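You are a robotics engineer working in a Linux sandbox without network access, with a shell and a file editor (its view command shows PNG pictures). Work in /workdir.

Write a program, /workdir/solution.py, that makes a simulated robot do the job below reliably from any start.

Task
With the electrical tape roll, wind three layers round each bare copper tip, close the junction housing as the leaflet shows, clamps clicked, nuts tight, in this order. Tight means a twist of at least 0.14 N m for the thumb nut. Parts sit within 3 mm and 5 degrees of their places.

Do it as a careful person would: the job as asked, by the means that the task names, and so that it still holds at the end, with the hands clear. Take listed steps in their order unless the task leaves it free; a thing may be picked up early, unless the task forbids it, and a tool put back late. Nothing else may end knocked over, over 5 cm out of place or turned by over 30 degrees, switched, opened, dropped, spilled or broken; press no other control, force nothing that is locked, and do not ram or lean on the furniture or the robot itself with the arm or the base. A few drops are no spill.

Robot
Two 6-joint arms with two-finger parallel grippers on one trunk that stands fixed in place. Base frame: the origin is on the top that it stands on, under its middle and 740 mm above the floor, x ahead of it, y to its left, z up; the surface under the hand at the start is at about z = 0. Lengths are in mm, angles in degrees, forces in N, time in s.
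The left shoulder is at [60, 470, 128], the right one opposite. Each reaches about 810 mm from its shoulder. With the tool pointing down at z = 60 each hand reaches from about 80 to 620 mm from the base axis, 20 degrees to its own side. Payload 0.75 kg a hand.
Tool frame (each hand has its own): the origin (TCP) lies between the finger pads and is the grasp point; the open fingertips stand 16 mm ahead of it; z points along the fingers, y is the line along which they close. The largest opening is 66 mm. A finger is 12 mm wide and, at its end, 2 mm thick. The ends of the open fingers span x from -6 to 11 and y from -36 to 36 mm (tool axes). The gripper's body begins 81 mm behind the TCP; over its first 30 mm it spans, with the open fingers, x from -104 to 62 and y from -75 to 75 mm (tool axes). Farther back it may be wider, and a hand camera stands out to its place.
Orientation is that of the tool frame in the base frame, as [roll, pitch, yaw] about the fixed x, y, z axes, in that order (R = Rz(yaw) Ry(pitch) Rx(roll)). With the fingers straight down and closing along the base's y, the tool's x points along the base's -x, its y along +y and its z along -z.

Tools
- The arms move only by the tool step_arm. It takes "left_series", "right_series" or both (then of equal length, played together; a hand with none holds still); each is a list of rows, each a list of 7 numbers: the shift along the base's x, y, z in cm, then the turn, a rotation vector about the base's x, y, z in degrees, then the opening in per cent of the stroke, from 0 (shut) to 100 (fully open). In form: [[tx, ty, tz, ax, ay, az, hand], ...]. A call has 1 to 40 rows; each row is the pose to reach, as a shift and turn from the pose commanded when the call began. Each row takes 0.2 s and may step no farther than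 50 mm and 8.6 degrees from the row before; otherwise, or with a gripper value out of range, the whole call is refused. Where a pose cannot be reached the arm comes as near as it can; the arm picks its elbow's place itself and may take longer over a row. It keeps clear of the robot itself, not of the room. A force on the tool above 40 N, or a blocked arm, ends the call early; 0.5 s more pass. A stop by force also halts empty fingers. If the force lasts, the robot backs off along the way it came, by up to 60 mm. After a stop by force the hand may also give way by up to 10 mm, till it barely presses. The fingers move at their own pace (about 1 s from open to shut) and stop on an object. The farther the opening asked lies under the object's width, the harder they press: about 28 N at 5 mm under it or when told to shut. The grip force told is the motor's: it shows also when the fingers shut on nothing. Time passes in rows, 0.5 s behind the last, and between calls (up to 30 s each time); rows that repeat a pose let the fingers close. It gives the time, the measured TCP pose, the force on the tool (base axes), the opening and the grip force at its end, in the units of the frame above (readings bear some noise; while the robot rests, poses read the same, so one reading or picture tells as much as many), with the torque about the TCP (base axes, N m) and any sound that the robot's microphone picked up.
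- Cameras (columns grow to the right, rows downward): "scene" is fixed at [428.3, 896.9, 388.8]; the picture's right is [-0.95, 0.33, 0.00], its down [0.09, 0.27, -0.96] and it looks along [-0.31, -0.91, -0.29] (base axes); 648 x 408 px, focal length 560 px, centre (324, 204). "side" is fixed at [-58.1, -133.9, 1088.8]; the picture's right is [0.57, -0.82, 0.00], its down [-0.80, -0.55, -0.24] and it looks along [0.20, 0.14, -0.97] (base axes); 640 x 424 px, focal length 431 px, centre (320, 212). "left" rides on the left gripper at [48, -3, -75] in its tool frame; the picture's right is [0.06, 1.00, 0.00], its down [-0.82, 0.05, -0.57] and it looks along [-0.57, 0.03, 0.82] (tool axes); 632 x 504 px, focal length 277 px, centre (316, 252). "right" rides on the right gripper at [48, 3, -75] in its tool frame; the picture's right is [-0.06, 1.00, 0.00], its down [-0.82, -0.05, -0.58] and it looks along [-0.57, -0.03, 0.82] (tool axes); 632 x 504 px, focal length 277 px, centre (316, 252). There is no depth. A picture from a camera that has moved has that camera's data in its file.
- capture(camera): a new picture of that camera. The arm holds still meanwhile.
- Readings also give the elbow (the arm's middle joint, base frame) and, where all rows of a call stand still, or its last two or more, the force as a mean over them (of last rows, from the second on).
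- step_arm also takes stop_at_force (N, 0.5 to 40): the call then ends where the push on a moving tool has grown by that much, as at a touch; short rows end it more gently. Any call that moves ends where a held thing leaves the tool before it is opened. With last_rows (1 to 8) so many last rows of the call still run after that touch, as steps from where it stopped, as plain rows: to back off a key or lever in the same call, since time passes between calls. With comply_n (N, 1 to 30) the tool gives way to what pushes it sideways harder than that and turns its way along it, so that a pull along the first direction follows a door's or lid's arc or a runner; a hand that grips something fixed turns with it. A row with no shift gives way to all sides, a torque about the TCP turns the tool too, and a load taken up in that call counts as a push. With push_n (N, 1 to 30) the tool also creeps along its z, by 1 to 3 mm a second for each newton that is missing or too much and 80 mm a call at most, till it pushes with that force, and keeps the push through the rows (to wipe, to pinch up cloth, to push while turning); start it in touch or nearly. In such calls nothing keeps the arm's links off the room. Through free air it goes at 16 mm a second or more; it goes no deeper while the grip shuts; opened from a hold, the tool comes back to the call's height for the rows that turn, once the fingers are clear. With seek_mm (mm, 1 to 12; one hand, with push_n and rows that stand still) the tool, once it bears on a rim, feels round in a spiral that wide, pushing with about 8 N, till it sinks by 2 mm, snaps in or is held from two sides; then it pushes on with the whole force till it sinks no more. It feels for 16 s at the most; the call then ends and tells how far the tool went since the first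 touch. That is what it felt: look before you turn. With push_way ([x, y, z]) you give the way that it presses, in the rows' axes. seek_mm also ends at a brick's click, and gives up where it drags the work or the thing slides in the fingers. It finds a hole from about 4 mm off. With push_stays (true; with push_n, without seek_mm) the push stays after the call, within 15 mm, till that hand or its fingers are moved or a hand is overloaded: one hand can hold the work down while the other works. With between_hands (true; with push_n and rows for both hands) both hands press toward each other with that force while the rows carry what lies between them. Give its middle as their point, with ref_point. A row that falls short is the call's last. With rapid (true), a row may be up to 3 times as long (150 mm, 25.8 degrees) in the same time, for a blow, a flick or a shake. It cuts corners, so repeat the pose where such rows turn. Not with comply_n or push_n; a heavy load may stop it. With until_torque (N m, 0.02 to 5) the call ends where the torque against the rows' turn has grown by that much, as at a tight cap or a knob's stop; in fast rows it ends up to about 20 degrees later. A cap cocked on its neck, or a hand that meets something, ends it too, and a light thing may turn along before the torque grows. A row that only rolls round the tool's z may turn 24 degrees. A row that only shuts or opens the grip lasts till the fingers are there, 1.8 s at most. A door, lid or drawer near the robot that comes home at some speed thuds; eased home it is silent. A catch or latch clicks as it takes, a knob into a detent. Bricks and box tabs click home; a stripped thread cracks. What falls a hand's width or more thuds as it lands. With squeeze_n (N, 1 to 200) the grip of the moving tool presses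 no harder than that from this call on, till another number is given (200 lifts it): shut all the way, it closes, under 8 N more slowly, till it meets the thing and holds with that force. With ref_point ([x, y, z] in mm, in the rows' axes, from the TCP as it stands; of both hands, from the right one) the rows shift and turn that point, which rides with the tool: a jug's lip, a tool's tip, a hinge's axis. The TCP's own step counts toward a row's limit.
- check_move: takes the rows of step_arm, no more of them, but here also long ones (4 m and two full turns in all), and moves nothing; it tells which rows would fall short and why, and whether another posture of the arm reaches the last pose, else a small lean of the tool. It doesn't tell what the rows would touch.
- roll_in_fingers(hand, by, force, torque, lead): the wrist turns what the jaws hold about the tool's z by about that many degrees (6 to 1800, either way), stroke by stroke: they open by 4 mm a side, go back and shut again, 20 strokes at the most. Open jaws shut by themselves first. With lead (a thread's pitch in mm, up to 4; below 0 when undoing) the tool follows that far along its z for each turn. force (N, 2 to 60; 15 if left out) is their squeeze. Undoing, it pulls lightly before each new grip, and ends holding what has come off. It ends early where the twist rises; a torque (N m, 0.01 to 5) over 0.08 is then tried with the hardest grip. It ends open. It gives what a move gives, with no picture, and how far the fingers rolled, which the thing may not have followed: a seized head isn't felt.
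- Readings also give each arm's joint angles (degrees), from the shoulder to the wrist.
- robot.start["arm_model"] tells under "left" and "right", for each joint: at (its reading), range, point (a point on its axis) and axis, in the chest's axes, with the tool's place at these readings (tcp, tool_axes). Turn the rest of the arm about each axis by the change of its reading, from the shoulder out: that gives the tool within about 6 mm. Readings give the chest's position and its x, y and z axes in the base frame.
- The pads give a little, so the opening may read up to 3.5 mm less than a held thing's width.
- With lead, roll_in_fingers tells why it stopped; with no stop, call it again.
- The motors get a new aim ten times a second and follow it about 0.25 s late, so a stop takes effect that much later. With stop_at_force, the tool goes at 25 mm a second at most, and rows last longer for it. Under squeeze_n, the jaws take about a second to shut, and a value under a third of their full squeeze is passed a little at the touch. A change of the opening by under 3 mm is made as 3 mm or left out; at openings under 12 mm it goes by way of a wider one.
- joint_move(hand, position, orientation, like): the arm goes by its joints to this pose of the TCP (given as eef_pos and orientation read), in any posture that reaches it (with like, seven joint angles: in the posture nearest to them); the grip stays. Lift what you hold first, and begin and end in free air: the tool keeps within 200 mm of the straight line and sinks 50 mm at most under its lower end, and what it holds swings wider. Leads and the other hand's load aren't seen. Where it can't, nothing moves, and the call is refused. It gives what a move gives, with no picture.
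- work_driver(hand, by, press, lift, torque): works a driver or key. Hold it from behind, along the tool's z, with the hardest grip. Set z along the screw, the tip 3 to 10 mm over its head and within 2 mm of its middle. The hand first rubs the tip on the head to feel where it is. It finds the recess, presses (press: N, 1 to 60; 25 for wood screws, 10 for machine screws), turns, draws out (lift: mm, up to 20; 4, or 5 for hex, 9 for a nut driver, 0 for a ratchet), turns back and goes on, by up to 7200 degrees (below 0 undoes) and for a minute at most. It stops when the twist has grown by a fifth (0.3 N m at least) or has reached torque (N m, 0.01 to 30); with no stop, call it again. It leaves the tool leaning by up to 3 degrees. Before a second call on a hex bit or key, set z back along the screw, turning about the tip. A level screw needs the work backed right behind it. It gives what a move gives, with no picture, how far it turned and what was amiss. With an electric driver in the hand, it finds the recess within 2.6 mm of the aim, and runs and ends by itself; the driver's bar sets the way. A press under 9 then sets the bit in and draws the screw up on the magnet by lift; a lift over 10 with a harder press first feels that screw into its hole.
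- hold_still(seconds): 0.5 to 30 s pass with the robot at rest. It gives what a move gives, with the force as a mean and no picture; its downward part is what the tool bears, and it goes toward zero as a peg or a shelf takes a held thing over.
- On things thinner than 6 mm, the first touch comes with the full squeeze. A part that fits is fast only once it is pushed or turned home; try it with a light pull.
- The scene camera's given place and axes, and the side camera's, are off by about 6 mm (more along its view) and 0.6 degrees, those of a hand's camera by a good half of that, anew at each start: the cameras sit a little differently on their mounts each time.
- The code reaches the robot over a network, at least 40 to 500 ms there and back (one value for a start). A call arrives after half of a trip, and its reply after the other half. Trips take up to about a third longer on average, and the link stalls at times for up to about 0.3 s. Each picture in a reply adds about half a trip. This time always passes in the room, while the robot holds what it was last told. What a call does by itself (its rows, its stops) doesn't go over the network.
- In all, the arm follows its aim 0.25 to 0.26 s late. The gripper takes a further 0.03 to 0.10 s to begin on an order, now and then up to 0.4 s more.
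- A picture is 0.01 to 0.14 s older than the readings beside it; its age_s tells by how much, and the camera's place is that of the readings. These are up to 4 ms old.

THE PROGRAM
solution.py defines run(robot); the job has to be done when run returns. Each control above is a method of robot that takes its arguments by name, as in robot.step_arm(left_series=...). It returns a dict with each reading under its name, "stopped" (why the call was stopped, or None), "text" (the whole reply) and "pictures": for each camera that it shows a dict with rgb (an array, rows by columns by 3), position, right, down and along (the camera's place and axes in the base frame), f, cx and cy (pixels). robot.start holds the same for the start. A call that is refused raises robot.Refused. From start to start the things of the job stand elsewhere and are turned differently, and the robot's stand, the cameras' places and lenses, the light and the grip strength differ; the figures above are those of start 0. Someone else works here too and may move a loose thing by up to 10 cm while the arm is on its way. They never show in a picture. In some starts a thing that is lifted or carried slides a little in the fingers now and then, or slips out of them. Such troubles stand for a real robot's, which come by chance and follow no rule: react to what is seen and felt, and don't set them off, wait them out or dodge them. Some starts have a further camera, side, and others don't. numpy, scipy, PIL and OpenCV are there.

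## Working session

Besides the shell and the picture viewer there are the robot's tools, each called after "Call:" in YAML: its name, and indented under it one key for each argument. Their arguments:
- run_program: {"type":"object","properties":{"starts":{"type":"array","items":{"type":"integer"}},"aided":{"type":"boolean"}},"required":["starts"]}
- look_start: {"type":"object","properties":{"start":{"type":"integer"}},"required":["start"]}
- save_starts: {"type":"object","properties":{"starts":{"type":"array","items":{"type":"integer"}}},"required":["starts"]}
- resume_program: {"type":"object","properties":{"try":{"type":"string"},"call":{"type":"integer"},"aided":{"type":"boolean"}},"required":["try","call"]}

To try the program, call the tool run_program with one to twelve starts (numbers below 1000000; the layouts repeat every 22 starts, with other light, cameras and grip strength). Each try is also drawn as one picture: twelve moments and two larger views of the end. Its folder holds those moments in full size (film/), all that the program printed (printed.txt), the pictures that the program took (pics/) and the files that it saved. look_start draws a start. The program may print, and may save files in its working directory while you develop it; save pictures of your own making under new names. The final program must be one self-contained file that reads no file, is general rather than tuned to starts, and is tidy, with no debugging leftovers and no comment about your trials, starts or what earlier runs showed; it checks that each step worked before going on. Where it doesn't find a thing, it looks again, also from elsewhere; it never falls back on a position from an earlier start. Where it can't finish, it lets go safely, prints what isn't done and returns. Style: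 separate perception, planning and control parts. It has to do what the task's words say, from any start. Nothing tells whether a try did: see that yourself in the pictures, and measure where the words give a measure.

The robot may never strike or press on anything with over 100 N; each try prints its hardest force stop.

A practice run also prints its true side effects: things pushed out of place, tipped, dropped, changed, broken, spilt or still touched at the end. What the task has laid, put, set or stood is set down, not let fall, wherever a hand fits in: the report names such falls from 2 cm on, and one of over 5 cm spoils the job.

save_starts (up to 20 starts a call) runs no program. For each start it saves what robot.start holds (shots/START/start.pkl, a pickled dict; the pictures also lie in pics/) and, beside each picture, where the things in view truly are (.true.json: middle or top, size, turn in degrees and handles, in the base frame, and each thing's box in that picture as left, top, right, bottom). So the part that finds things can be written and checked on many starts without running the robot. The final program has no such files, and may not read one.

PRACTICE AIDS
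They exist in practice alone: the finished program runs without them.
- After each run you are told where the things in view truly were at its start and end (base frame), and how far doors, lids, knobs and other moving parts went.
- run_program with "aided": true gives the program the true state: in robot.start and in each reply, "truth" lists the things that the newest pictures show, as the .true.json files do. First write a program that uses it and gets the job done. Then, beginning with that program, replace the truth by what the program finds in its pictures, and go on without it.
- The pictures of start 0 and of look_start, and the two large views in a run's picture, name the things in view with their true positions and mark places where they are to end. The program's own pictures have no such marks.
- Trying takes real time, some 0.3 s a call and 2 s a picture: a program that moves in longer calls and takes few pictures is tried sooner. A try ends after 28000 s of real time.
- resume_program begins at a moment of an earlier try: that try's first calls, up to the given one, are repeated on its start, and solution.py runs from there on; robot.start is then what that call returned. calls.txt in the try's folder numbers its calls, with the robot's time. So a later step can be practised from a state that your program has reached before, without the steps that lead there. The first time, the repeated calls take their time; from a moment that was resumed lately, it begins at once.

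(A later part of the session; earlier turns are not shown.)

```bash
cd /workdir && cat src/14_parts.py src/16_joints.py
```

```text
# ---- The loose parts. A part's frame lies in its middle, with z up as it is fitted.

def turns(step):
    return [lying(0, 0, yaw) for yaw in range(0, 360, step)]


class Kind:
    """half: half the size. symmetries: the turns that make no difference.
    rests: the ways in which it may lie on a level top."""

    symmetries = turns(15) + [turn @ Pose(R=rot(X * 180)) for turn in turns(15)]
    rests = [np.eye(3)]

    def resting(self, x, y, yaw, rest, level=0.0):
        return Pose((x, y, level + np.abs(rest[2]) @ self.half), rot(Z * yaw) @ rest)

    def blocks(self):
        """Boxes about the part's middle that hold it, each as its far upper corner."""
        return [self.half]


class Roll(Kind):
    name, half = "tape roll", np.array([24.5, 24.5, 8.5])
    CORE = (17.35, 18.9)

    def outline(self, eye):
        return drum_outline(self.half[0], self.half[2], eye)

    def core(self, eye):
        inner, outer = (circle(np.sign(eye[2]) * self.half[2] * Z, r, 60) for r in self.CORE)
        return joined([inner._replace(outward=-inner.outward), outer])

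    def looks(self, view):
        return np.maximum(view.not_table, soft_step(-view.grey, -32, 8))

    def stages(self, view, reaches, on_table, scale):
        if on_table:
            stages = [(self.outline, reach, self.looks(view)) for reach in reaches]
        else:
            stages = [(self.core, reach, 2.5 * view.redness) for reach in reaches]
        if scale < 1.8:
            return stages + [(self.outline, 2, None)]
        return stages + [(self.core, 3, 2.5 * view.redness),
                         (lambda eye: joined([self.core(eye), self.outline(eye)]), 2, None)]


class Nut(Kind):
    name, half = "thumb nut", np.array([10.7, 10.7, 8.0])
    rests = [np.eye(3), rot(X * 90)]
    FACE, BORE = 10.15, 3.1

    def outline(self, eye):
        return drum_outline(self.half[0], self.half[2] - 0.5, eye)

    def bore(self, eye):
        edges = circle(np.sign(eye[2]) * self.half[2] * Z, self.BORE, 30)
        return edges._replace(outward=-edges.outward)

    def face(self, eye):
        return joined([circle(np.sign(eye[2]) * self.half[2] * Z, self.FACE, 50), self.bore(eye)])

    def rims(self, eye):
        up = np.sign(eye[2]) * Z
        foot = circle(-up * (self.half[2] - 0.3), self.FACE + 0.15, 50)
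        return joined([circle(up * self.half[2], self.FACE, 60), subset(foot, facing(foot, eye))])

    def looks(self, view):
        return np.maximum(view.yellow, soft_step(view.grey, 215, 15))

    def stages(self, view, reaches, on_table, scale):
        if not on_table:
            brass = np.sqrt(np.maximum(view.colour[..., 0] - view.colour[..., 2], 0) + 4) / 8
            return ([(self.outline, reach, brass) for reach in reaches] + [(self.rims, 4, None)]
                    + [(lambda eye: joined([self.rims(eye), self.bore(eye)]), 2, None)])
        stages = [(self.outline, reach, self.looks(view)) for reach in reaches]
        if scale < 1.6:
            return stages + [(self.outline, 2, None)]
        return stages + [(self.face, reach, view.grey / 100) for reach in (3, 2)]


class Clamp(Kind):
    name, half = "lead clamp", np.array([20.0, 8.0, 10.0])
    symmetries = turns(180)
    rests = [rot(X * angle) for angle in (0, 90, -90, 180)]
    GROOVE, HOLE = (3.6, -3.4), 2.9
    BODIES = [((-20, -8, GROOVE[1]), (20, 8, 10)),
              ((-20, -8, -10), (-GROOVE[0], 8, 0)), ((GROOVE[0], -8, -10), (20, 8, 0))]
    EDGES = placed(Pose(R=rot(90 * X)), prism(
        [(20, 10), (-20, 10), (-20, -10), (-GROOVE[0], -10), (-GROOVE[0], GROOVE[1]), GROOVE,
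         (GROOVE[0], -10), (20, -10)], -8, 8, 1.3))

    def outline(self, eye):
        return silhouette(self.EDGES, eye, self.BODIES)

    def details(self, eye):
        holes = [circle((x, 0, 10 * np.sign(eye[2])), self.HOLE, 16) for x in (-PIN_X, PIN_X)]
        return joined([unblocked(self.EDGES, eye, self.BODIES)]
                      + (holes if abs(unit(eye)[2]) > 0.5 else []))

    def looks(self, view):
        return view.yellow

    def stages(self, view, reaches, on_table, scale):
        return ([(self.outline, reach, view.yellow) for reach in reaches]
                + [(self.details, 2, None)])


class Cover(Kind):
    name, half = "cover", np.array([40.0, 75.0, 10.0])
    symmetries = turns(180)
    PLATE, HANDLE, LABEL, HOLE = 3.3, (15.0, 29.5), (12.05, 26.05), 3.9
    BODIES = [(-half, (40, 75, PLATE - 10)), ((-HANDLE[0], -HANDLE[1], -10), (*HANDLE, 10))]
    TOP, FOOT = rectangle(40, 75, PLATE - 10, 2.5), rectangle(40, 75, -10, 2.5)

    def blocks(self):
        return [np.array(high) for _, high in self.BODIES]

    def label(self, eye):
        return rectangle(*self.LABEL, 9.8, 1.5)

    def outline(self, eye):
        return unblocked(joined([subset(self.TOP, ~facing(self.TOP, eye)),
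                                 subset(self.FOOT, facing(self.FOOT, eye))]), eye, self.BODIES[1:])

    def details(self, eye):
        holes = [circle((0, y, self.PLATE - 10), self.HOLE, 16) for y in (-STUD_Y, STUD_Y)]
        return unblocked(joined([self.label(eye), self.TOP, *holes]), eye, self.BODIES[1:])

    def looks(self, view):
        return view.not_table

    def stages(self, view, reaches, on_table, scale):
        return ([(self.label, reach, view.yellow) for reach in reaches]
                + [(self.outline, reach, view.not_table) for reach in (10, 5) if on_table]
                + [(self.details, reach, None) for reach in (3, 2)])


ROLL, NUT, CLAMP, COVER = Roll(), Nut(), Clamp(), Cover()


def fit_part(view, kind, guess, spread, on_table=True):
    """The pose of a part near the guess, and the fit. `spread` is the guess's covariance."""
    camera = view.camera.inv()
    scale = view.f / np.linalg.norm(camera(guess.p))
    slack = 3.5 * scale * np.sqrt(spread.diagonal()[:3].max())
    reaches = [r for r in (28, 18, 10, 6, 4) if r < max(slack, 6.5)]
    fit = fit_shape(view, lambda x: camera @ guess.moved(x), spread,
                    kind.stages(view, reaches, on_table, scale))
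    return guess.moved(fit.x), fit


def levelled(pose, guess):
    """The pose with no other tilt than the guess has."""
    return Pose(pose.p, rot(guess.twist_to(pose)[3:] * Z) @ guess.R)


def hide_part(view, kind, pose, grow=3):
    in_camera = view.camera.inv() @ pose
    points = in_camera(kind.outline(in_camera.inv().p).points)
    if len(points) > 2 and points[:, 2].min() > 5:
        view.hide(points, grow)


TABLE_CELL = 2.0
TABLE_GRID = np.meshgrid(np.arange(-150, 620, TABLE_CELL), np.arange(-720, 720, TABLE_CELL))
Sighting = namedtuple("Sighting", "score kind pose")


def roll_guesses(view, level_at):
    solid, known = top_view(view, ROLL.looks(view), 2 * ROLL.half[2], TABLE_GRID)
    radius = np.hypot(*np.meshgrid(*[np.arange(-18, 19) * TABLE_CELL] * 2))
    ring, bare = (radius > 18) & (radius < 24), (radius < 9) | ((radius > 28) & (radius < 35))
    score = cv2.filter2D(((solid - 0.5) * known).astype(np.float32), -1,
                         ring / ring.sum() - bare / bare.sum())
    for row, column in np.argwhere((score == cv2.dilate(score, np.ones((21, 21)))) & (score > 0.3)):
        x, y = TABLE_GRID[0][row, column], TABLE_GRID[1][row, column]
        yield [(ROLL, ROLL.resting(x, y, 0, np.eye(3), level_at((x, y, 0))))]


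def yellow_guesses(view, level_at):
    """For each yellow patch, the parts that it might belong to."""
    mask = cv2.morphologyEx(((NUT.looks(view) > 0.5) & (view.hidden == 0)).astype(np.uint8),
                            cv2.MORPH_CLOSE, np.ones((3, 3), np.uint8))
    count, labels, stats, middles = cv2.connectedComponentsWithStats(mask)
    for i in np.flatnonzero(stats[1:, cv2.CC_STAT_AREA] > 50) + 1:
        level = level_at(view.on_plane(middles[i], 20))
        points = view.on_plane(np.argwhere(labels == i)[:, ::-1], level + 9)
        middle = points.mean(0)
        seen = view.camera.inv()(middle)
        area = len(points) * (seen[2] / view.f) ** 2 * unit(seen)[2]
        yaw = bearing(np.linalg.eigh(np.cov(points[:, :2].T))[1][:, 1])
        guesses = []
        if 170 < area < 650:
            guesses.append((NUT, NUT.resting(*middle[:2], 0, np.eye(3), level)))
        if 430 < area < 1600:
            guesses += [(CLAMP, CLAMP.resting(*middle[:2], yaw, rest, level))
                        for rest in CLAMP.rests]
        if 400 < area < 1700:
            x, y, _ = view.on_plane(middles[i], level + 20)
            guesses.append((COVER, COVER.resting(x, y, yaw + 90, np.eye(3), level)))
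        yield guesses


def table_around(view, kind, pose):
    """The share of bare table in a ring round the part."""
    ring = circle(pose.p * (1, 1, 0), np.hypot(*kind.half[:2]) + 14, 40).points
    pixels = view.project(ring)[None]
    return 1 - np.mean(np.r_[sample(view.not_table, pixels)[view.shows(pixels)], 1.0])


def outline_contrast(view, kind, pose):
    """By how much the picture looks more like the part just inside its outline than outside."""
    in_camera = view.camera.inv() @ pose
    pixels, _, across = in_picture(view, in_camera, kind.outline(in_camera.inv().p))
    offset = max(3.0, 2 * view.f / np.linalg.norm(in_camera.p))
    inside, outside = (np.clip(pixels + k * across, -10, 2000)[None] for k in (-offset, offset))
    image, seen = kind.looks(view), view.shows(inside) & view.shows(outside)
    step = (sample(image, inside) - sample(image, outside)) * seen
    return float(step.sum() / max(seen.sum(), 0.7 * seen.size, 1))


def detect_parts(view, level_at):
    """The loose parts that the view shows. level_at(point) is the height of the top there."""
    sightings = []
    for guesses in itertools.chain(roll_guesses(view, level_at), yellow_guesses(view, level_at)):
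        fitted = []
        for kind, guess in guesses:
            distance = np.linalg.norm(guess.p - view.camera.p)
            if distance > 520 or level_at(guess.p) == 0 and table_around(view, kind, guess) < 0.3:
                continue
            pose, fit = fit_part(view, kind, guess, spread_of(4, 4, 2, 0.7, 0.7, 10))
            if fit.support > 0.55 and fit.count > 30:
                score = fit.support * outline_contrast(view, kind, pose) * (1.2 - distance / 1500)
                fitted.append(Sighting(score, kind, levelled(pose, guess)))
        sightings += sorted((s for s in fitted if s.score > 0.4), key=lambda s: -s.score)[:1]
    return sightings


class TableMap:
    """What else is on the table: slim things such as leads, which are low, and broad ones
    ahead of the robot's feet such as the cards, which rise with a slope."""

    LOW_HEIGHT, TALL_SLOPE, FEET_END = 9.0, np.radians(68), 175.0

    def __init__(self):
        self.weight, self.covered = np.zeros((2, *TABLE_GRID[0].shape), np.float32)
        self.to_low = self.to_tall = np.full(TABLE_GRID[0].shape, 1000, np.float32)

    def add(self, view):
        """Take in a view in which the known things are hidden."""
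        evidence, known = top_view(view, view.not_table, 3, TABLE_GRID)
        x, y, z = view.camera.p
        weight = known * (1e5 / ((TABLE_GRID[0] - x) ** 2 + (TABLE_GRID[1] - y) ** 2 + z * z)) ** 3
        self.weight += weight
        self.covered += weight * evidence

    def settle(self):
        _, labels, stats, _ = cv2.connectedComponentsWithStats(
            (self.covered > 0.45 * self.weight).astype(np.uint8))
        low = ((labels > 0) & (stats[labels, cv2.CC_STAT_AREA] > 40)).astype(np.uint8)
        tall = low * (TABLE_GRID[0] > self.FEET_END)
        for operation, cells in ((cv2.MORPH_CLOSE, 5), (cv2.MORPH_OPEN, 25), (cv2.MORPH_CLOSE, 61)):
            tall = cv2.morphologyEx(tall, operation, np.ones((cells, cells), np.uint8))
        self.to_low = TABLE_CELL * cv2.distanceTransform(1 - low, cv2.DIST_L2, 5)
        self.to_tall = TABLE_CELL * (cv2.distanceTransform(1 - tall, cv2.DIST_L2, 5)
                                     - cv2.distanceTransform(tall, cv2.DIST_L2, 5))

    def distance(self, points):
        cells = (points[None, :, :2] - (TABLE_GRID[0][0, 0], TABLE_GRID[1][0, 0])) / TABLE_CELL
        heights = points[:, 2]
        low = np.hypot(sample(self.to_low, cells)[0], np.maximum(heights - self.LOW_HEIGHT, 0))
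        tall = (sample(self.to_tall, cells)[0] * np.sin(self.TALL_SLOPE)
                + heights * np.cos(self.TALL_SLOPE))
        return min(low.min(), tall.min())


# ---- The wire joints. `end` is the housing's frame, turned so that the joint lies at +y.

def joint_pixels(view, end, angle, lengths, offsets):
    """Pixels along a joint that is bent by this angle, a row for each offset from its axis."""
    axis = end.R @ rot(X * angle) @ Z
    points = end(JOINT_PIVOT) + np.outer(lengths, axis)
    aside = unit(np.cross(axis, points.mean(0) - view.camera.p))
    return view.project(points + np.outer(offsets, aside)[:, None])


def bare_copper(view, end):
    """Whether an upright tip shows copper rather than black tape."""
    pixels = joint_pixels(view, end, 0, JOINT_LENGTH - np.linspace(COPPER_LENGTH - 1.5, 2.5, 18),
                          np.linspace(-2, 2, 9))
    bare = (view.colour[..., 0] - view.colour[..., 2]) / 6 + np.maximum(view.grey - 50, 0) / 25
    return np.convolve(sample(bare, pixels).mean(1), np.ones(5) / 5, "valid").min() > 1.2


def joint_angle(view, end):
    """By what angle a joint is bent, from its red or blue twist; None if it is not seen."""
    logs = np.log(view.colour + 8)
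    colours = soft_step(view.redness, 0.6, 0.15), soft_step(logs[..., 2] - logs[..., 0], 0.5, 0.15)
    angles, scores = np.arange(-20, 101, 4), []
    for angle in angles:
        pixels = joint_pixels(view, end, angle, np.linspace(25, 62, 30), np.linspace(-4, 4, 17))
        scores.append(max(np.convolve(sample(colour, pixels).mean(1), np.ones(9) / 9, "valid").max()
                          for colour in colours))
    scores = np.array(scores)
    return angles[scores > 0.9 * scores.max()].mean() if scores.max() > 0.5 else None
```

```bash
cd /workdir && cat src/00_geometry.py src/10_perception.py
```

```text
"""Tape two wire joints, bend them flat and close their junction housing.

Lengths are in mm, angles in degrees, forces in N. Poses are in the base frame unless
said otherwise. The file has five parts: geometry, perception, planning, control, the job.
"""
import itertools
import re
from collections import namedtuple
from functools import partial

import cv2
import numpy as np
from scipy.linalg import block_diag
from scipy.ndimage import gaussian_filter1d
from scipy.spatial.transform import Rotation


class Trouble(Exception):
    """A step could not be done."""


# ======================================================================================
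# Geometry: poses, and the measures of the robot and of the things
# ======================================================================================

X, Y, Z = np.eye(3)


def rot(vector):
    return Rotation.from_rotvec(np.asarray(vector, float), degrees=True).as_matrix()


def rotvec(matrix):
    return Rotation.from_matrix(matrix).as_rotvec(degrees=True)


def unit(vectors):
    return vectors / np.maximum(np.linalg.norm(vectors, axis=-1, keepdims=True), 1e-9)


def wrap(angle, period=360.0):
    return (angle + period / 2) % period - period / 2


def bearing(vector):
    return np.degrees(np.arctan2(vector[1], vector[0]))


def heading(angle):
    return rot(Z * angle) @ X


def pointing_down(yaw=0.0, pitch=0.0):
    """Tool axes with the fingers down. At yaw 0 the hand's camera looks along +x, and a
    positive pitch turns it further down."""
    return rot(Z * yaw) @ rot(Y * pitch) @ np.diag([-1.0, 1.0, -1.0])


class Pose:
    def __init__(self, p=(0, 0, 0), R=np.eye(3)):
        self.p = np.array(p, float)
        self.R = np.array(R, float)

    def __matmul__(self, other):
        return Pose(self(other.p), self.R @ other.R)

    def __call__(self, points):
        return np.asarray(points, float) @ self.R.T + self.p

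    def inv(self):
        return Pose(-self.R.T @ self.p, self.R.T)

    def shifted(self, shift):
        return Pose(self.p + shift, self.R)

    def moved(self, twist):
        """Shifted by twist[:3] and turned about its own origin by twist[3:]."""
        return Pose(self.p + twist[:3], rot(twist[3:]) @ self.R)

    def twist_to(self, other):
        return np.r_[other.p - self.p, rotvec(other.R @ self.R.T)]

    @property
    def yaw(self):
        return bearing(self.R[:, 0])


def lying(x, y, yaw=0.0, z=0.0):
    return Pose((x, y, z), rot(Z * yaw))


class Chain:
    """Kinematics of one arm: waist, shoulder, elbow, forearm roll, wrist pitch, tool roll."""

    UPPER_ARM, FOREARM, HAND = 305.94, 300.0, 199.7
    LOW = np.array([-172.0, -88.0, 14.0, -172.0, 12.0, -171.0])
    HIGH = np.array([172.0, 79.0, 172.0, 172.0, 123.0, 171.0])

    def __init__(self, side):
        self.shoulder = np.array([60.0, 470.0 * side, 128.0])

    def joints(self, pose):
        a, b = self.UPPER_ARM, self.FOREARM
        wrist = pose.p - self.HAND * pose.R[:, 2] - self.shoulder
        elbow = np.arccos(np.clip((wrist @ wrist - a * a - b * b) / (2 * a * b), -1, 1))
        lean = (np.arctan2(np.hypot(*wrist[:2]), wrist[2])
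                - np.arctan2(b * np.sin(elbow), a + b * np.cos(elbow)))
        waist, lean, elbow = bearing(wrist), np.degrees(lean), np.degrees(elbow)
        m = (rot(Z * waist) @ rot(Y * (lean + elbow))).T @ pose.R
        return np.r_[waist, lean, elbow, bearing(m[:, 2]),
                     np.degrees(np.arccos(np.clip(m[2, 2], -1, 1))),
                     bearing((-m[2, 0], m[2, 1]))]

    def links(self, q):
        """The tool's pose, and each joint's axis and a point on it."""
        waist = rot(Z * q[0])
        upper, fore = waist @ rot(Y * q[1]), waist @ rot(Y * (q[1] + q[2]))
        rolled = fore @ rot(Z * q[3])
        tool = rolled @ rot(Y * q[4]) @ rot(Z * q[5])
        elbow = self.shoulder + self.UPPER_ARM * upper[:, 2]
        wrist = elbow + self.FOREARM * fore[:, 2]
        axes = np.array([Z, waist[:, 1], waist[:, 1], fore[:, 2], rolled[:, 1], tool[:, 2]])
        points = np.array([self.shoulder, self.shoulder, elbow, wrist, wrist, wrist])
        return Pose(wrist + self.HAND * tool[:, 2], tool), axes, points

    def pose(self, q):
        return self.links(q)[0]

    def jacobian(self, q):
        """The tool's twist for one degree of each joint."""
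        tool, axes, points = self.links(q)
        return np.vstack([np.radians(np.cross(axes, tool.p - points)).T, axes.T])

    def gravity(self, q):
        """The torque of the arm's weight on each joint, in N m."""
        tool, axes, points = self.links(q)
        masses = [((points[1] + points[2]) / 2, 0.8, 1), ((points[2] + points[3]) / 2, 0.75, 2),
                  (points[3] + 80 * tool.R[:, 2], 0.9, 5)]
        return np.array([sum(axes[i] @ np.cross(at - points[i], -9.81e-3 * kg * Z)
                             for at, kg, last in masses if i <= last) for i in range(6)])

    def margin(self, q):
        """How many degrees the joints stay within their limits; negative if out of reach."""
        return min((q - self.LOW).min(), (self.HIGH - q).min())


# The housing's frame lies on the table under its middle, with y along the lead.
BOARD = np.array([60.0, 160.0, 11.9])          # half width, half length, height
BOX = np.array([40.0, 75.0, 47.6])
BOX_INSIDE = np.array([36.4, 71.45])
STUD_Y, STUD_TOP, THREAD_LENGTH, THREAD_PITCH = 64.0, 58.5, 7.2, 1.0
PIN_X, PIN_Y, PIN_TOP = 12.0, 112.5, 22.8
JOINT_PIVOT = np.array([-14.0, 45.0, 24.0])    # the other one lies opposite
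JOINT_LENGTH, COPPER_LENGTH = 78.0, 12.5

FINGERTIP = 16.2                               # ahead of the TCP


# ======================================================================================
# Perception
# ======================================================================================

def sample(image, pixels):
    pixels = np.asarray(pixels, np.float32)
    return cv2.remap(image, pixels[..., 0], pixels[..., 1], cv2.INTER_LINEAR,
                     borderMode=cv2.BORDER_REPLICATE)


def soft_step(value, at, width):
    return 0.5 + 0.5 * np.tanh((value - at) / width)


def table_colour(picture):
    """The colour of the green table top: that of the greenest part of the picture."""
    pixels = cv2.blur(np.asarray(picture["rgb"], np.float32), (5, 5))[::4, ::4].reshape(-1, 3)
    pixels = pixels[pixels.mean(1) > 0.5 * np.percentile(pixels.mean(1), 80)]
    logs = np.log(pixels + 8)
    greenness = logs[:, 1] - 0.7 * logs[:, 0] - 0.3 * logs[:, 2]
    return np.median(pixels[greenness > np.percentile(greenness, 95) - 0.06], axis=0)


class View:
    """A picture, with the pose of the tool that carried the camera and the camera's mount.
    Its colours are balanced on the table top, which this camera shows in the colour `table`."""

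    TABLE = np.array([98.0, 122.0, 108.0])

    def __init__(self, picture, table, tool, mount, gap, posture):
        self.rgb = np.asarray(picture["rgb"])
        self.f = picture["f"]
        self.centre = np.array([picture["cx"], picture["cy"]]) - 0.5
        self.size = np.array(self.rgb.shape[1::-1])
        self.tool, self.mount, self.gap, self.posture = tool, mount, gap, posture
        colour = cv2.GaussianBlur(self.rgb.astype(np.float32), (0, 0), 0.6)
        self.colour = colour * (self.TABLE / table).astype(np.float32)
        self.grey = self.colour.mean(2)
        logs = np.log(self.colour + 8)
        self.redness = logs[..., 0] - logs[..., 1]
        yellowness = (logs[..., 0] + logs[..., 1]) / 2 - logs[..., 2]
        self.yellow = soft_step(yellowness - 1.3 * np.maximum(self.redness, 0), 0.36, 0.15)
        self.brown = soft_step(self.redness, 0.05, 0.06)
        self.not_table = soft_step(self.redness, -0.115, 0.035)
        self.hidden = np.zeros(self.grey.shape, np.float32)

    @property
    def camera(self):
        return self.tool @ self.mount

    def pixels(self, in_camera):
        return self.f * in_camera[..., :2] / np.maximum(in_camera[..., 2:], 1e-3) + self.centre

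    def project(self, points):
        return self.pixels(self.camera.inv()(points))

    def on_plane(self, pixels, z):
        rays = (np.asarray(pixels, float) - self.centre) / self.f
        rays = np.concatenate([rays, np.ones_like(rays[..., :1])], -1) @ self.camera.R.T
        return self.camera.p + rays * (z - self.camera.p[2]) / np.minimum(rays[..., 2:], -1e-3)

    def shows(self, pixels, border=3):
        inside = ((pixels > border) & (pixels < self.size - 1 - border)).all(-1)
        flat = np.clip(pixels, -10, 2000).reshape(-1, pixels.shape[-2], 2)
        return inside & (sample(self.hidden, flat).reshape(inside.shape) < 0.1)

    def hide(self, corners_in_camera, grow=3):
        """Leave the picture of a convex body out of all searches."""
        hull = cv2.convexHull(np.clip(self.pixels(corners_in_camera), -4000, 4000).astype(np.int32))
        cv2.fillConvexPoly(self.hidden, hull, 1.0)
        cv2.polylines(self.hidden, [hull], True, 1.0, 2 * grow + 1)

    def hide_fingers(self):
        self.hidden[:] = 0
        for part, side in itertools.product(FINGER_PARTS, (1, -1)):
            self.hide(self.mount.inv()((part + Y * self.gap / 2) * (1, side, 1)))


# ---- Fitting the edges of a known shape to a picture

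Edges = namedtuple("Edges", "points tangents outward")
Fit = namedtuple("Fit", "x information support count")


def line(a, b, outward, count):
    a, b = np.asarray(a, float), np.asarray(b, float)
    steps = (np.arange(count)[:, None] + 0.5) / count
    return Edges(a + steps * (b - a), np.tile(unit(b - a), (count, 1)),
                 np.tile(np.asarray(outward, float), (count, 1)))


def polygon(corners, z, spacing):
    """The edges of a level polygon whose corners run anticlockwise."""
    corners = np.c_[np.asarray(corners, float), np.full(len(corners), z)]
    return joined(line(a, b, unit(np.cross(b - a, Z)), max(2, int(np.linalg.norm(b - a) / spacing)))
                  for a, b in zip(corners, np.roll(corners, -1, 0)))


def rectangle(x, y, z, spacing):
    return polygon([(x, y), (-x, y), (-x, -y), (x, -y)], z, spacing)


def circle(centre, radius, count):
    angles = np.linspace(0, 2 * np.pi, count, endpoint=False)
    outward = np.c_[np.cos(angles), np.sin(angles), np.zeros(count)]
    return Edges(np.asarray(centre, float) + radius * outward, np.cross(Z, outward), outward)


def joined(parts):
    return Edges(*map(np.concatenate, zip(*parts)))


def subset(edges, keep):
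    return Edges(*(part[keep] for part in edges))


def facing(edges, eye):
    return ((eye - edges.points) * edges.outward).sum(1) > 0


def hits(points, eye, boxes, since):
    """Whether the lines from the points (0) to the eye (1) meet a box beyond `since`."""
    rays = eye - points
    rays = np.where(np.abs(rays) < 1e-9, 1e-9, rays)
    hit = np.zeros(len(rays), bool)
    for low, high in boxes:
        a, b = (np.add(low, 0.1) - points) / rays, (np.subtract(high, 0.1) - points) / rays
        hit |= np.maximum(a, b).min(1) > np.maximum(np.minimum(a, b).max(1), since)
    return hit


def unblocked(edges, eye, boxes):
    """The edges that none of the boxes (low corner, high corner) hides from the eye."""
    return subset(edges, ~hits(edges.points, eye, boxes, 0))


def silhouette(edges, eye, boxes):
    """Those of the boxes' edges that have the background on one side."""
    aside = unit(np.cross(edges.tangents, eye - edges.points))
    one, other = (hits(edges.points + k * aside, eye, boxes, -np.inf) for k in (0.5, -0.5))
    return subset(edges._replace(outward=np.where(one[:, None], -aside, aside)), one != other)


def prism(corners, low, high, spacing):
    return joined([polygon(corners, low, spacing), polygon(corners, high, spacing)]
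                  + [line((*each, low), (*each, high), unit(np.array([*each, 0.0])),
                          max(2, int((high - low) / spacing))) for each in corners])


def drum_outline(radius, half_height, eye):
    near, far = np.sign(eye[2]) * half_height * Z, -np.sign(eye[2]) * half_height * Z
    top, foot = circle(near, radius, 60), circle(far, radius, 60)
    return joined([subset(top, ~facing(top, eye)), subset(foot, facing(foot, eye))])


def placed(pose, edges):
    return Edges(pose(edges.points), edges.tangents @ pose.R.T, edges.outward @ pose.R.T)


def in_picture(view, pose, edges):
    """The edges' pixels, and there the directions along them and outward across them."""
    pixels = view.pixels(pose(edges.points))
    along = unit(view.pixels(pose(edges.points + 0.1 * edges.tangents)) - pixels)
    across = along[:, ::-1] * (-1, 1)
    out = view.pixels(pose(edges.points + 0.1 * edges.outward)) - pixels
    return pixels, along, across * np.where((across * out).sum(1) < 0, -1, 1)[:, None]


def match_edges(view, pose, edges, reach, inside):
    """Search across each edge for its picture: for a fall of the image `inside` on the way
    out if that is given, else for any change of colour."""
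    pixels, along, across = in_picture(view, pose, edges)
    steps = np.arange(-reach - 0.5, reach + 0.51, 0.5)
    strips = np.clip(pixels[:, None] + steps[:, None] * across[:, None], -10, 2000)
    profile = sum(sample(view.colour if inside is None else inside,
                         strips + k * along[:, None]) for k in (-1, 0, 1)) / 3
    slope = gaussian_filter1d(profile, max(1.2, reach / 10), axis=1, order=1)
    score = np.linalg.norm(slope, axis=2) / 1.5 if inside is None else -slope / 0.02
    score = score * view.shows(strips)
    best = score[:, 1:-1].argmax(1) + 1
    left, peak, right = (score[np.arange(len(best)), best + k] for k in (-1, 0, 1))
    offset = steps[best] + 0.25 * (left - right) / np.minimum(left - 2 * peak + right, -1e-6)
    seen = (pose(edges.points)[:, 2] > 15) & view.shows(pixels[None])[0]
    found = seen & (peak > 1) & (peak >= left) & (peak >= right)
    return seen, found, pixels + offset[:, None] * across, across


def fit_shape(view, place, spread, stages, x=None):
    """Fit the parameters x of a shape's pose in the camera, place(x), with the prior
    covariance `spread` about zero. A stage is (edges for an eye, reach in pixels, inside)."""
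    prior = np.linalg.inv(spread)
    x = np.zeros(len(prior)) if x is None else np.array(x, float)
    failed = Fit(x, np.zeros_like(prior), 0.0, 0)
    for shape, reach, inside in stages:
        edges = shape(place(x).inv().p)
        if len(edges.points) < 8:
            return failed
        seen, found, pixels, across = match_edges(view, place(x), edges, reach, inside)
        if found.sum() < 8:
            return failed
        points, pixels, across = edges.points[found], pixels[found], across[found]

        def misses(at):
            return ((view.pixels(place(at)(points)) - pixels) * across).sum(1)

        noise = max(0.45, reach / 6)
        for scale in (3, 2, 1, 1):
            miss = misses(x)
            slope = np.array([(misses(x + step) - miss) / 0.01 for step in 0.01 * np.eye(len(x))])
            weight = 1 / (noise ** 2 + (miss / scale) ** 2)
            information = slope * weight @ slope.T / 4
            x = x - np.linalg.solve(information + prior, slope * weight @ miss / 4 + prior @ x)
    close = int((np.abs(misses(x)) < 0.8).sum())
    return Fit(x, information, close / seen.sum(), close)


def spread_of(*sigmas):
    return np.diag(np.square(np.array(sigmas, float)))


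# ---- The hand's camera against the fingers

# Outline of a finger in the tool frame, with y counted outward from its pad:
# two points, the direction out of the finger, and the number of samples.
FINGER_LINES = [((8.93, 2.29, 16.23), (18.95, 23.04, -32.66), (0, 1, 0.4), 24),
                ((-1.76, 0.21, 13.4), (-23.91, 6.42, -47.21), (-0.3, -1, 0), 24),
                ((8.41, -0.04, 16.27), (0.67, -0.11, 16.15), (0, -1, 0.2), 10),
                ((9.56, 7.84, -55.03), (-2.98, 7.34, -55.27), (0, 1, 0), 12)]
FINGER_PARTS = [np.array([(-1, 0, 16.2), (9, 0, 16.2), (-1, 2.3, 16.2), (9, 2.3, 16.2),
                          (-24, 6.4, -47), (19, 6.4, -47), (19, 23, -33), (19, 30, -47),
                          (-24, 30, -47)]),
                np.array(list(itertools.product((-28, 26), (5, 45), (-42, -62))))]


def finger_edges(gap, lines):
    one = joined(line(*each) for each in lines)
    one = one._replace(points=one.points + Y * gap / 2)
    return joined([one, Edges(*(part * (1, -1, 1) for part in one))])


def fit_mount(views):
    """The camera's pose in the tool frame, from the open fingers' outline in several views."""
    view = views[0]
    view.hidden[:] = 0
    grey = np.median([each.grey for each in views], axis=0)
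    darkness, brightness = -0.8 * np.log(grey + 50), grey / -100
    flanks = finger_edges(view.gap, FINGER_LINES[:2])
    outline = finger_edges(view.gap, FINGER_LINES)
    stages = ([(lambda eye: flanks, reach, darkness) for reach in (30, 20, 10)]
              + [(lambda eye: outline, 8, darkness)]
              + [(lambda eye: outline, reach, brightness) for reach in (4, 3, 2)])
    fit = max((fit_shape(view, lambda x: view.mount.moved(x).inv(),
                         spread_of(3.5, 3.5, 3.5, 0.35, 0.35, 0.35), stages, (*guess, 0, 0, 0))
               for guess in [(0, 0, 0), *itertools.product((-5, 5), repeat=3)]),
              key=lambda each: each.count)
    return view.mount.moved(fit.x), fit


# ---- The housing

BOARD_TOP = rectangle(*BOARD, 4)
BOARD_FOOT = rectangle(*BOARD[:2], 0, 4)
HOUSING_EDGES = joined([BOARD_TOP, BOARD_FOOT, rectangle(*BOX[:2], BOARD[2], 3)])
RIM_EDGES = joined([rectangle(*BOX, 3), rectangle(*BOX_INSIDE, BOX[2], 3)])
HOUSING_BODIES = [(BOARD * (-1, -1, 0), BOARD)] + [
    (np.minimum(a, b), np.maximum(a, b)) for s in (1, -1) for a, b in (
        ((s * BOX_INSIDE[0], -BOX[1], 0), BOX * (s, 1, 1)),
        ((-BOX[0], s * BOX_INSIDE[1], 0), BOX * (1, s, 1)))]
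COVER_BODIES = [((-BOX[0], -BOX[1], 0), BOX + Z * 3.3), ((-15, -29.5, 0), (15, 29.5, BOX[2] + 20))]
STUD_TOPS = joined(circle((0, y, STUD_TOP), 2.9, 20) for y in (-STUD_Y, STUD_Y))


def fit_tool_to_housing(view, housing, spread, covered=False):
    """The twist from the view's tool pose to the one from which the housing looks so."""
    edges = joined([HOUSING_EDGES, STUD_TOPS if covered else RIM_EDGES])
    bodies = HOUSING_BODIES + (COVER_BODIES if covered else [])

    def board_outline(eye):
        return unblocked(joined([subset(BOARD_TOP, ~facing(BOARD_TOP, eye)),
                                 subset(BOARD_FOOT, facing(BOARD_FOOT, eye))]), eye, bodies)

    sigmas = np.sqrt(np.diag(spread))
    reach = 3 * view.f * np.hypot(np.radians(sigmas[3:].max()),
                                  sigmas[:3].max() / view.camera.p[2])
    stages = [(board_outline, r, view.brown) for r in (45, 30, 15, 8) if r < 1.6 * reach]
    stages += [(lambda eye: unblocked(edges, eye, bodies), r, None) for r in (5, 3, 2)]
    return fit_shape(view, lambda x: (view.tool.moved(x) @ view.mount).inv() @ housing,
                     spread, stages)


def top_view(view, image, z, grid):
    """An image of the view as seen from above on the level z, and where it is known."""
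    in_camera = view.camera.inv()(np.dstack([*grid, np.full(grid[0].shape, z)]))
    pixels = np.clip(view.pixels(in_camera), -10, 2000)
    return sample(image, pixels), view.shows(pixels) & (in_camera[..., 2] > 20)


def find_housing(view):
    """The rough pose of the wooden board with the box on it, and how well it matches."""
    cell = 4.0
    xs, ys = np.arange(-250, 750, cell), np.arange(-800, 800, cell)
    woody, known = top_view(view, view.brown, BOARD[2], np.meshgrid(xs, ys))
    evidence = ((2 * woody - 1) * known).astype(np.float32)
    offsets = np.dstack(np.meshgrid(*[np.arange(-50, 51) * cell] * 2))
    best = (-np.inf, None)
    for yaw in range(-90, 90, 4):
        local = np.abs(offsets @ rot(Z * yaw)[:2, :2])
        board = (local < BOARD[:2]).all(2)
        bare = board & ~(local < BOX[:2] + 8).all(2)
        around = (local < BOARD[:2] + 20).all(2) & ~board
        score = cv2.filter2D(evidence, -1, (bare / bare.sum() - around / around.sum()) / 2,
                             borderType=cv2.BORDER_CONSTANT)
        row, column = np.unravel_index(score.argmax(), score.shape)
        if score.max() > best[0]:
            best = (score.max(), lying(xs[column], ys[row], yaw))
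    return best
```

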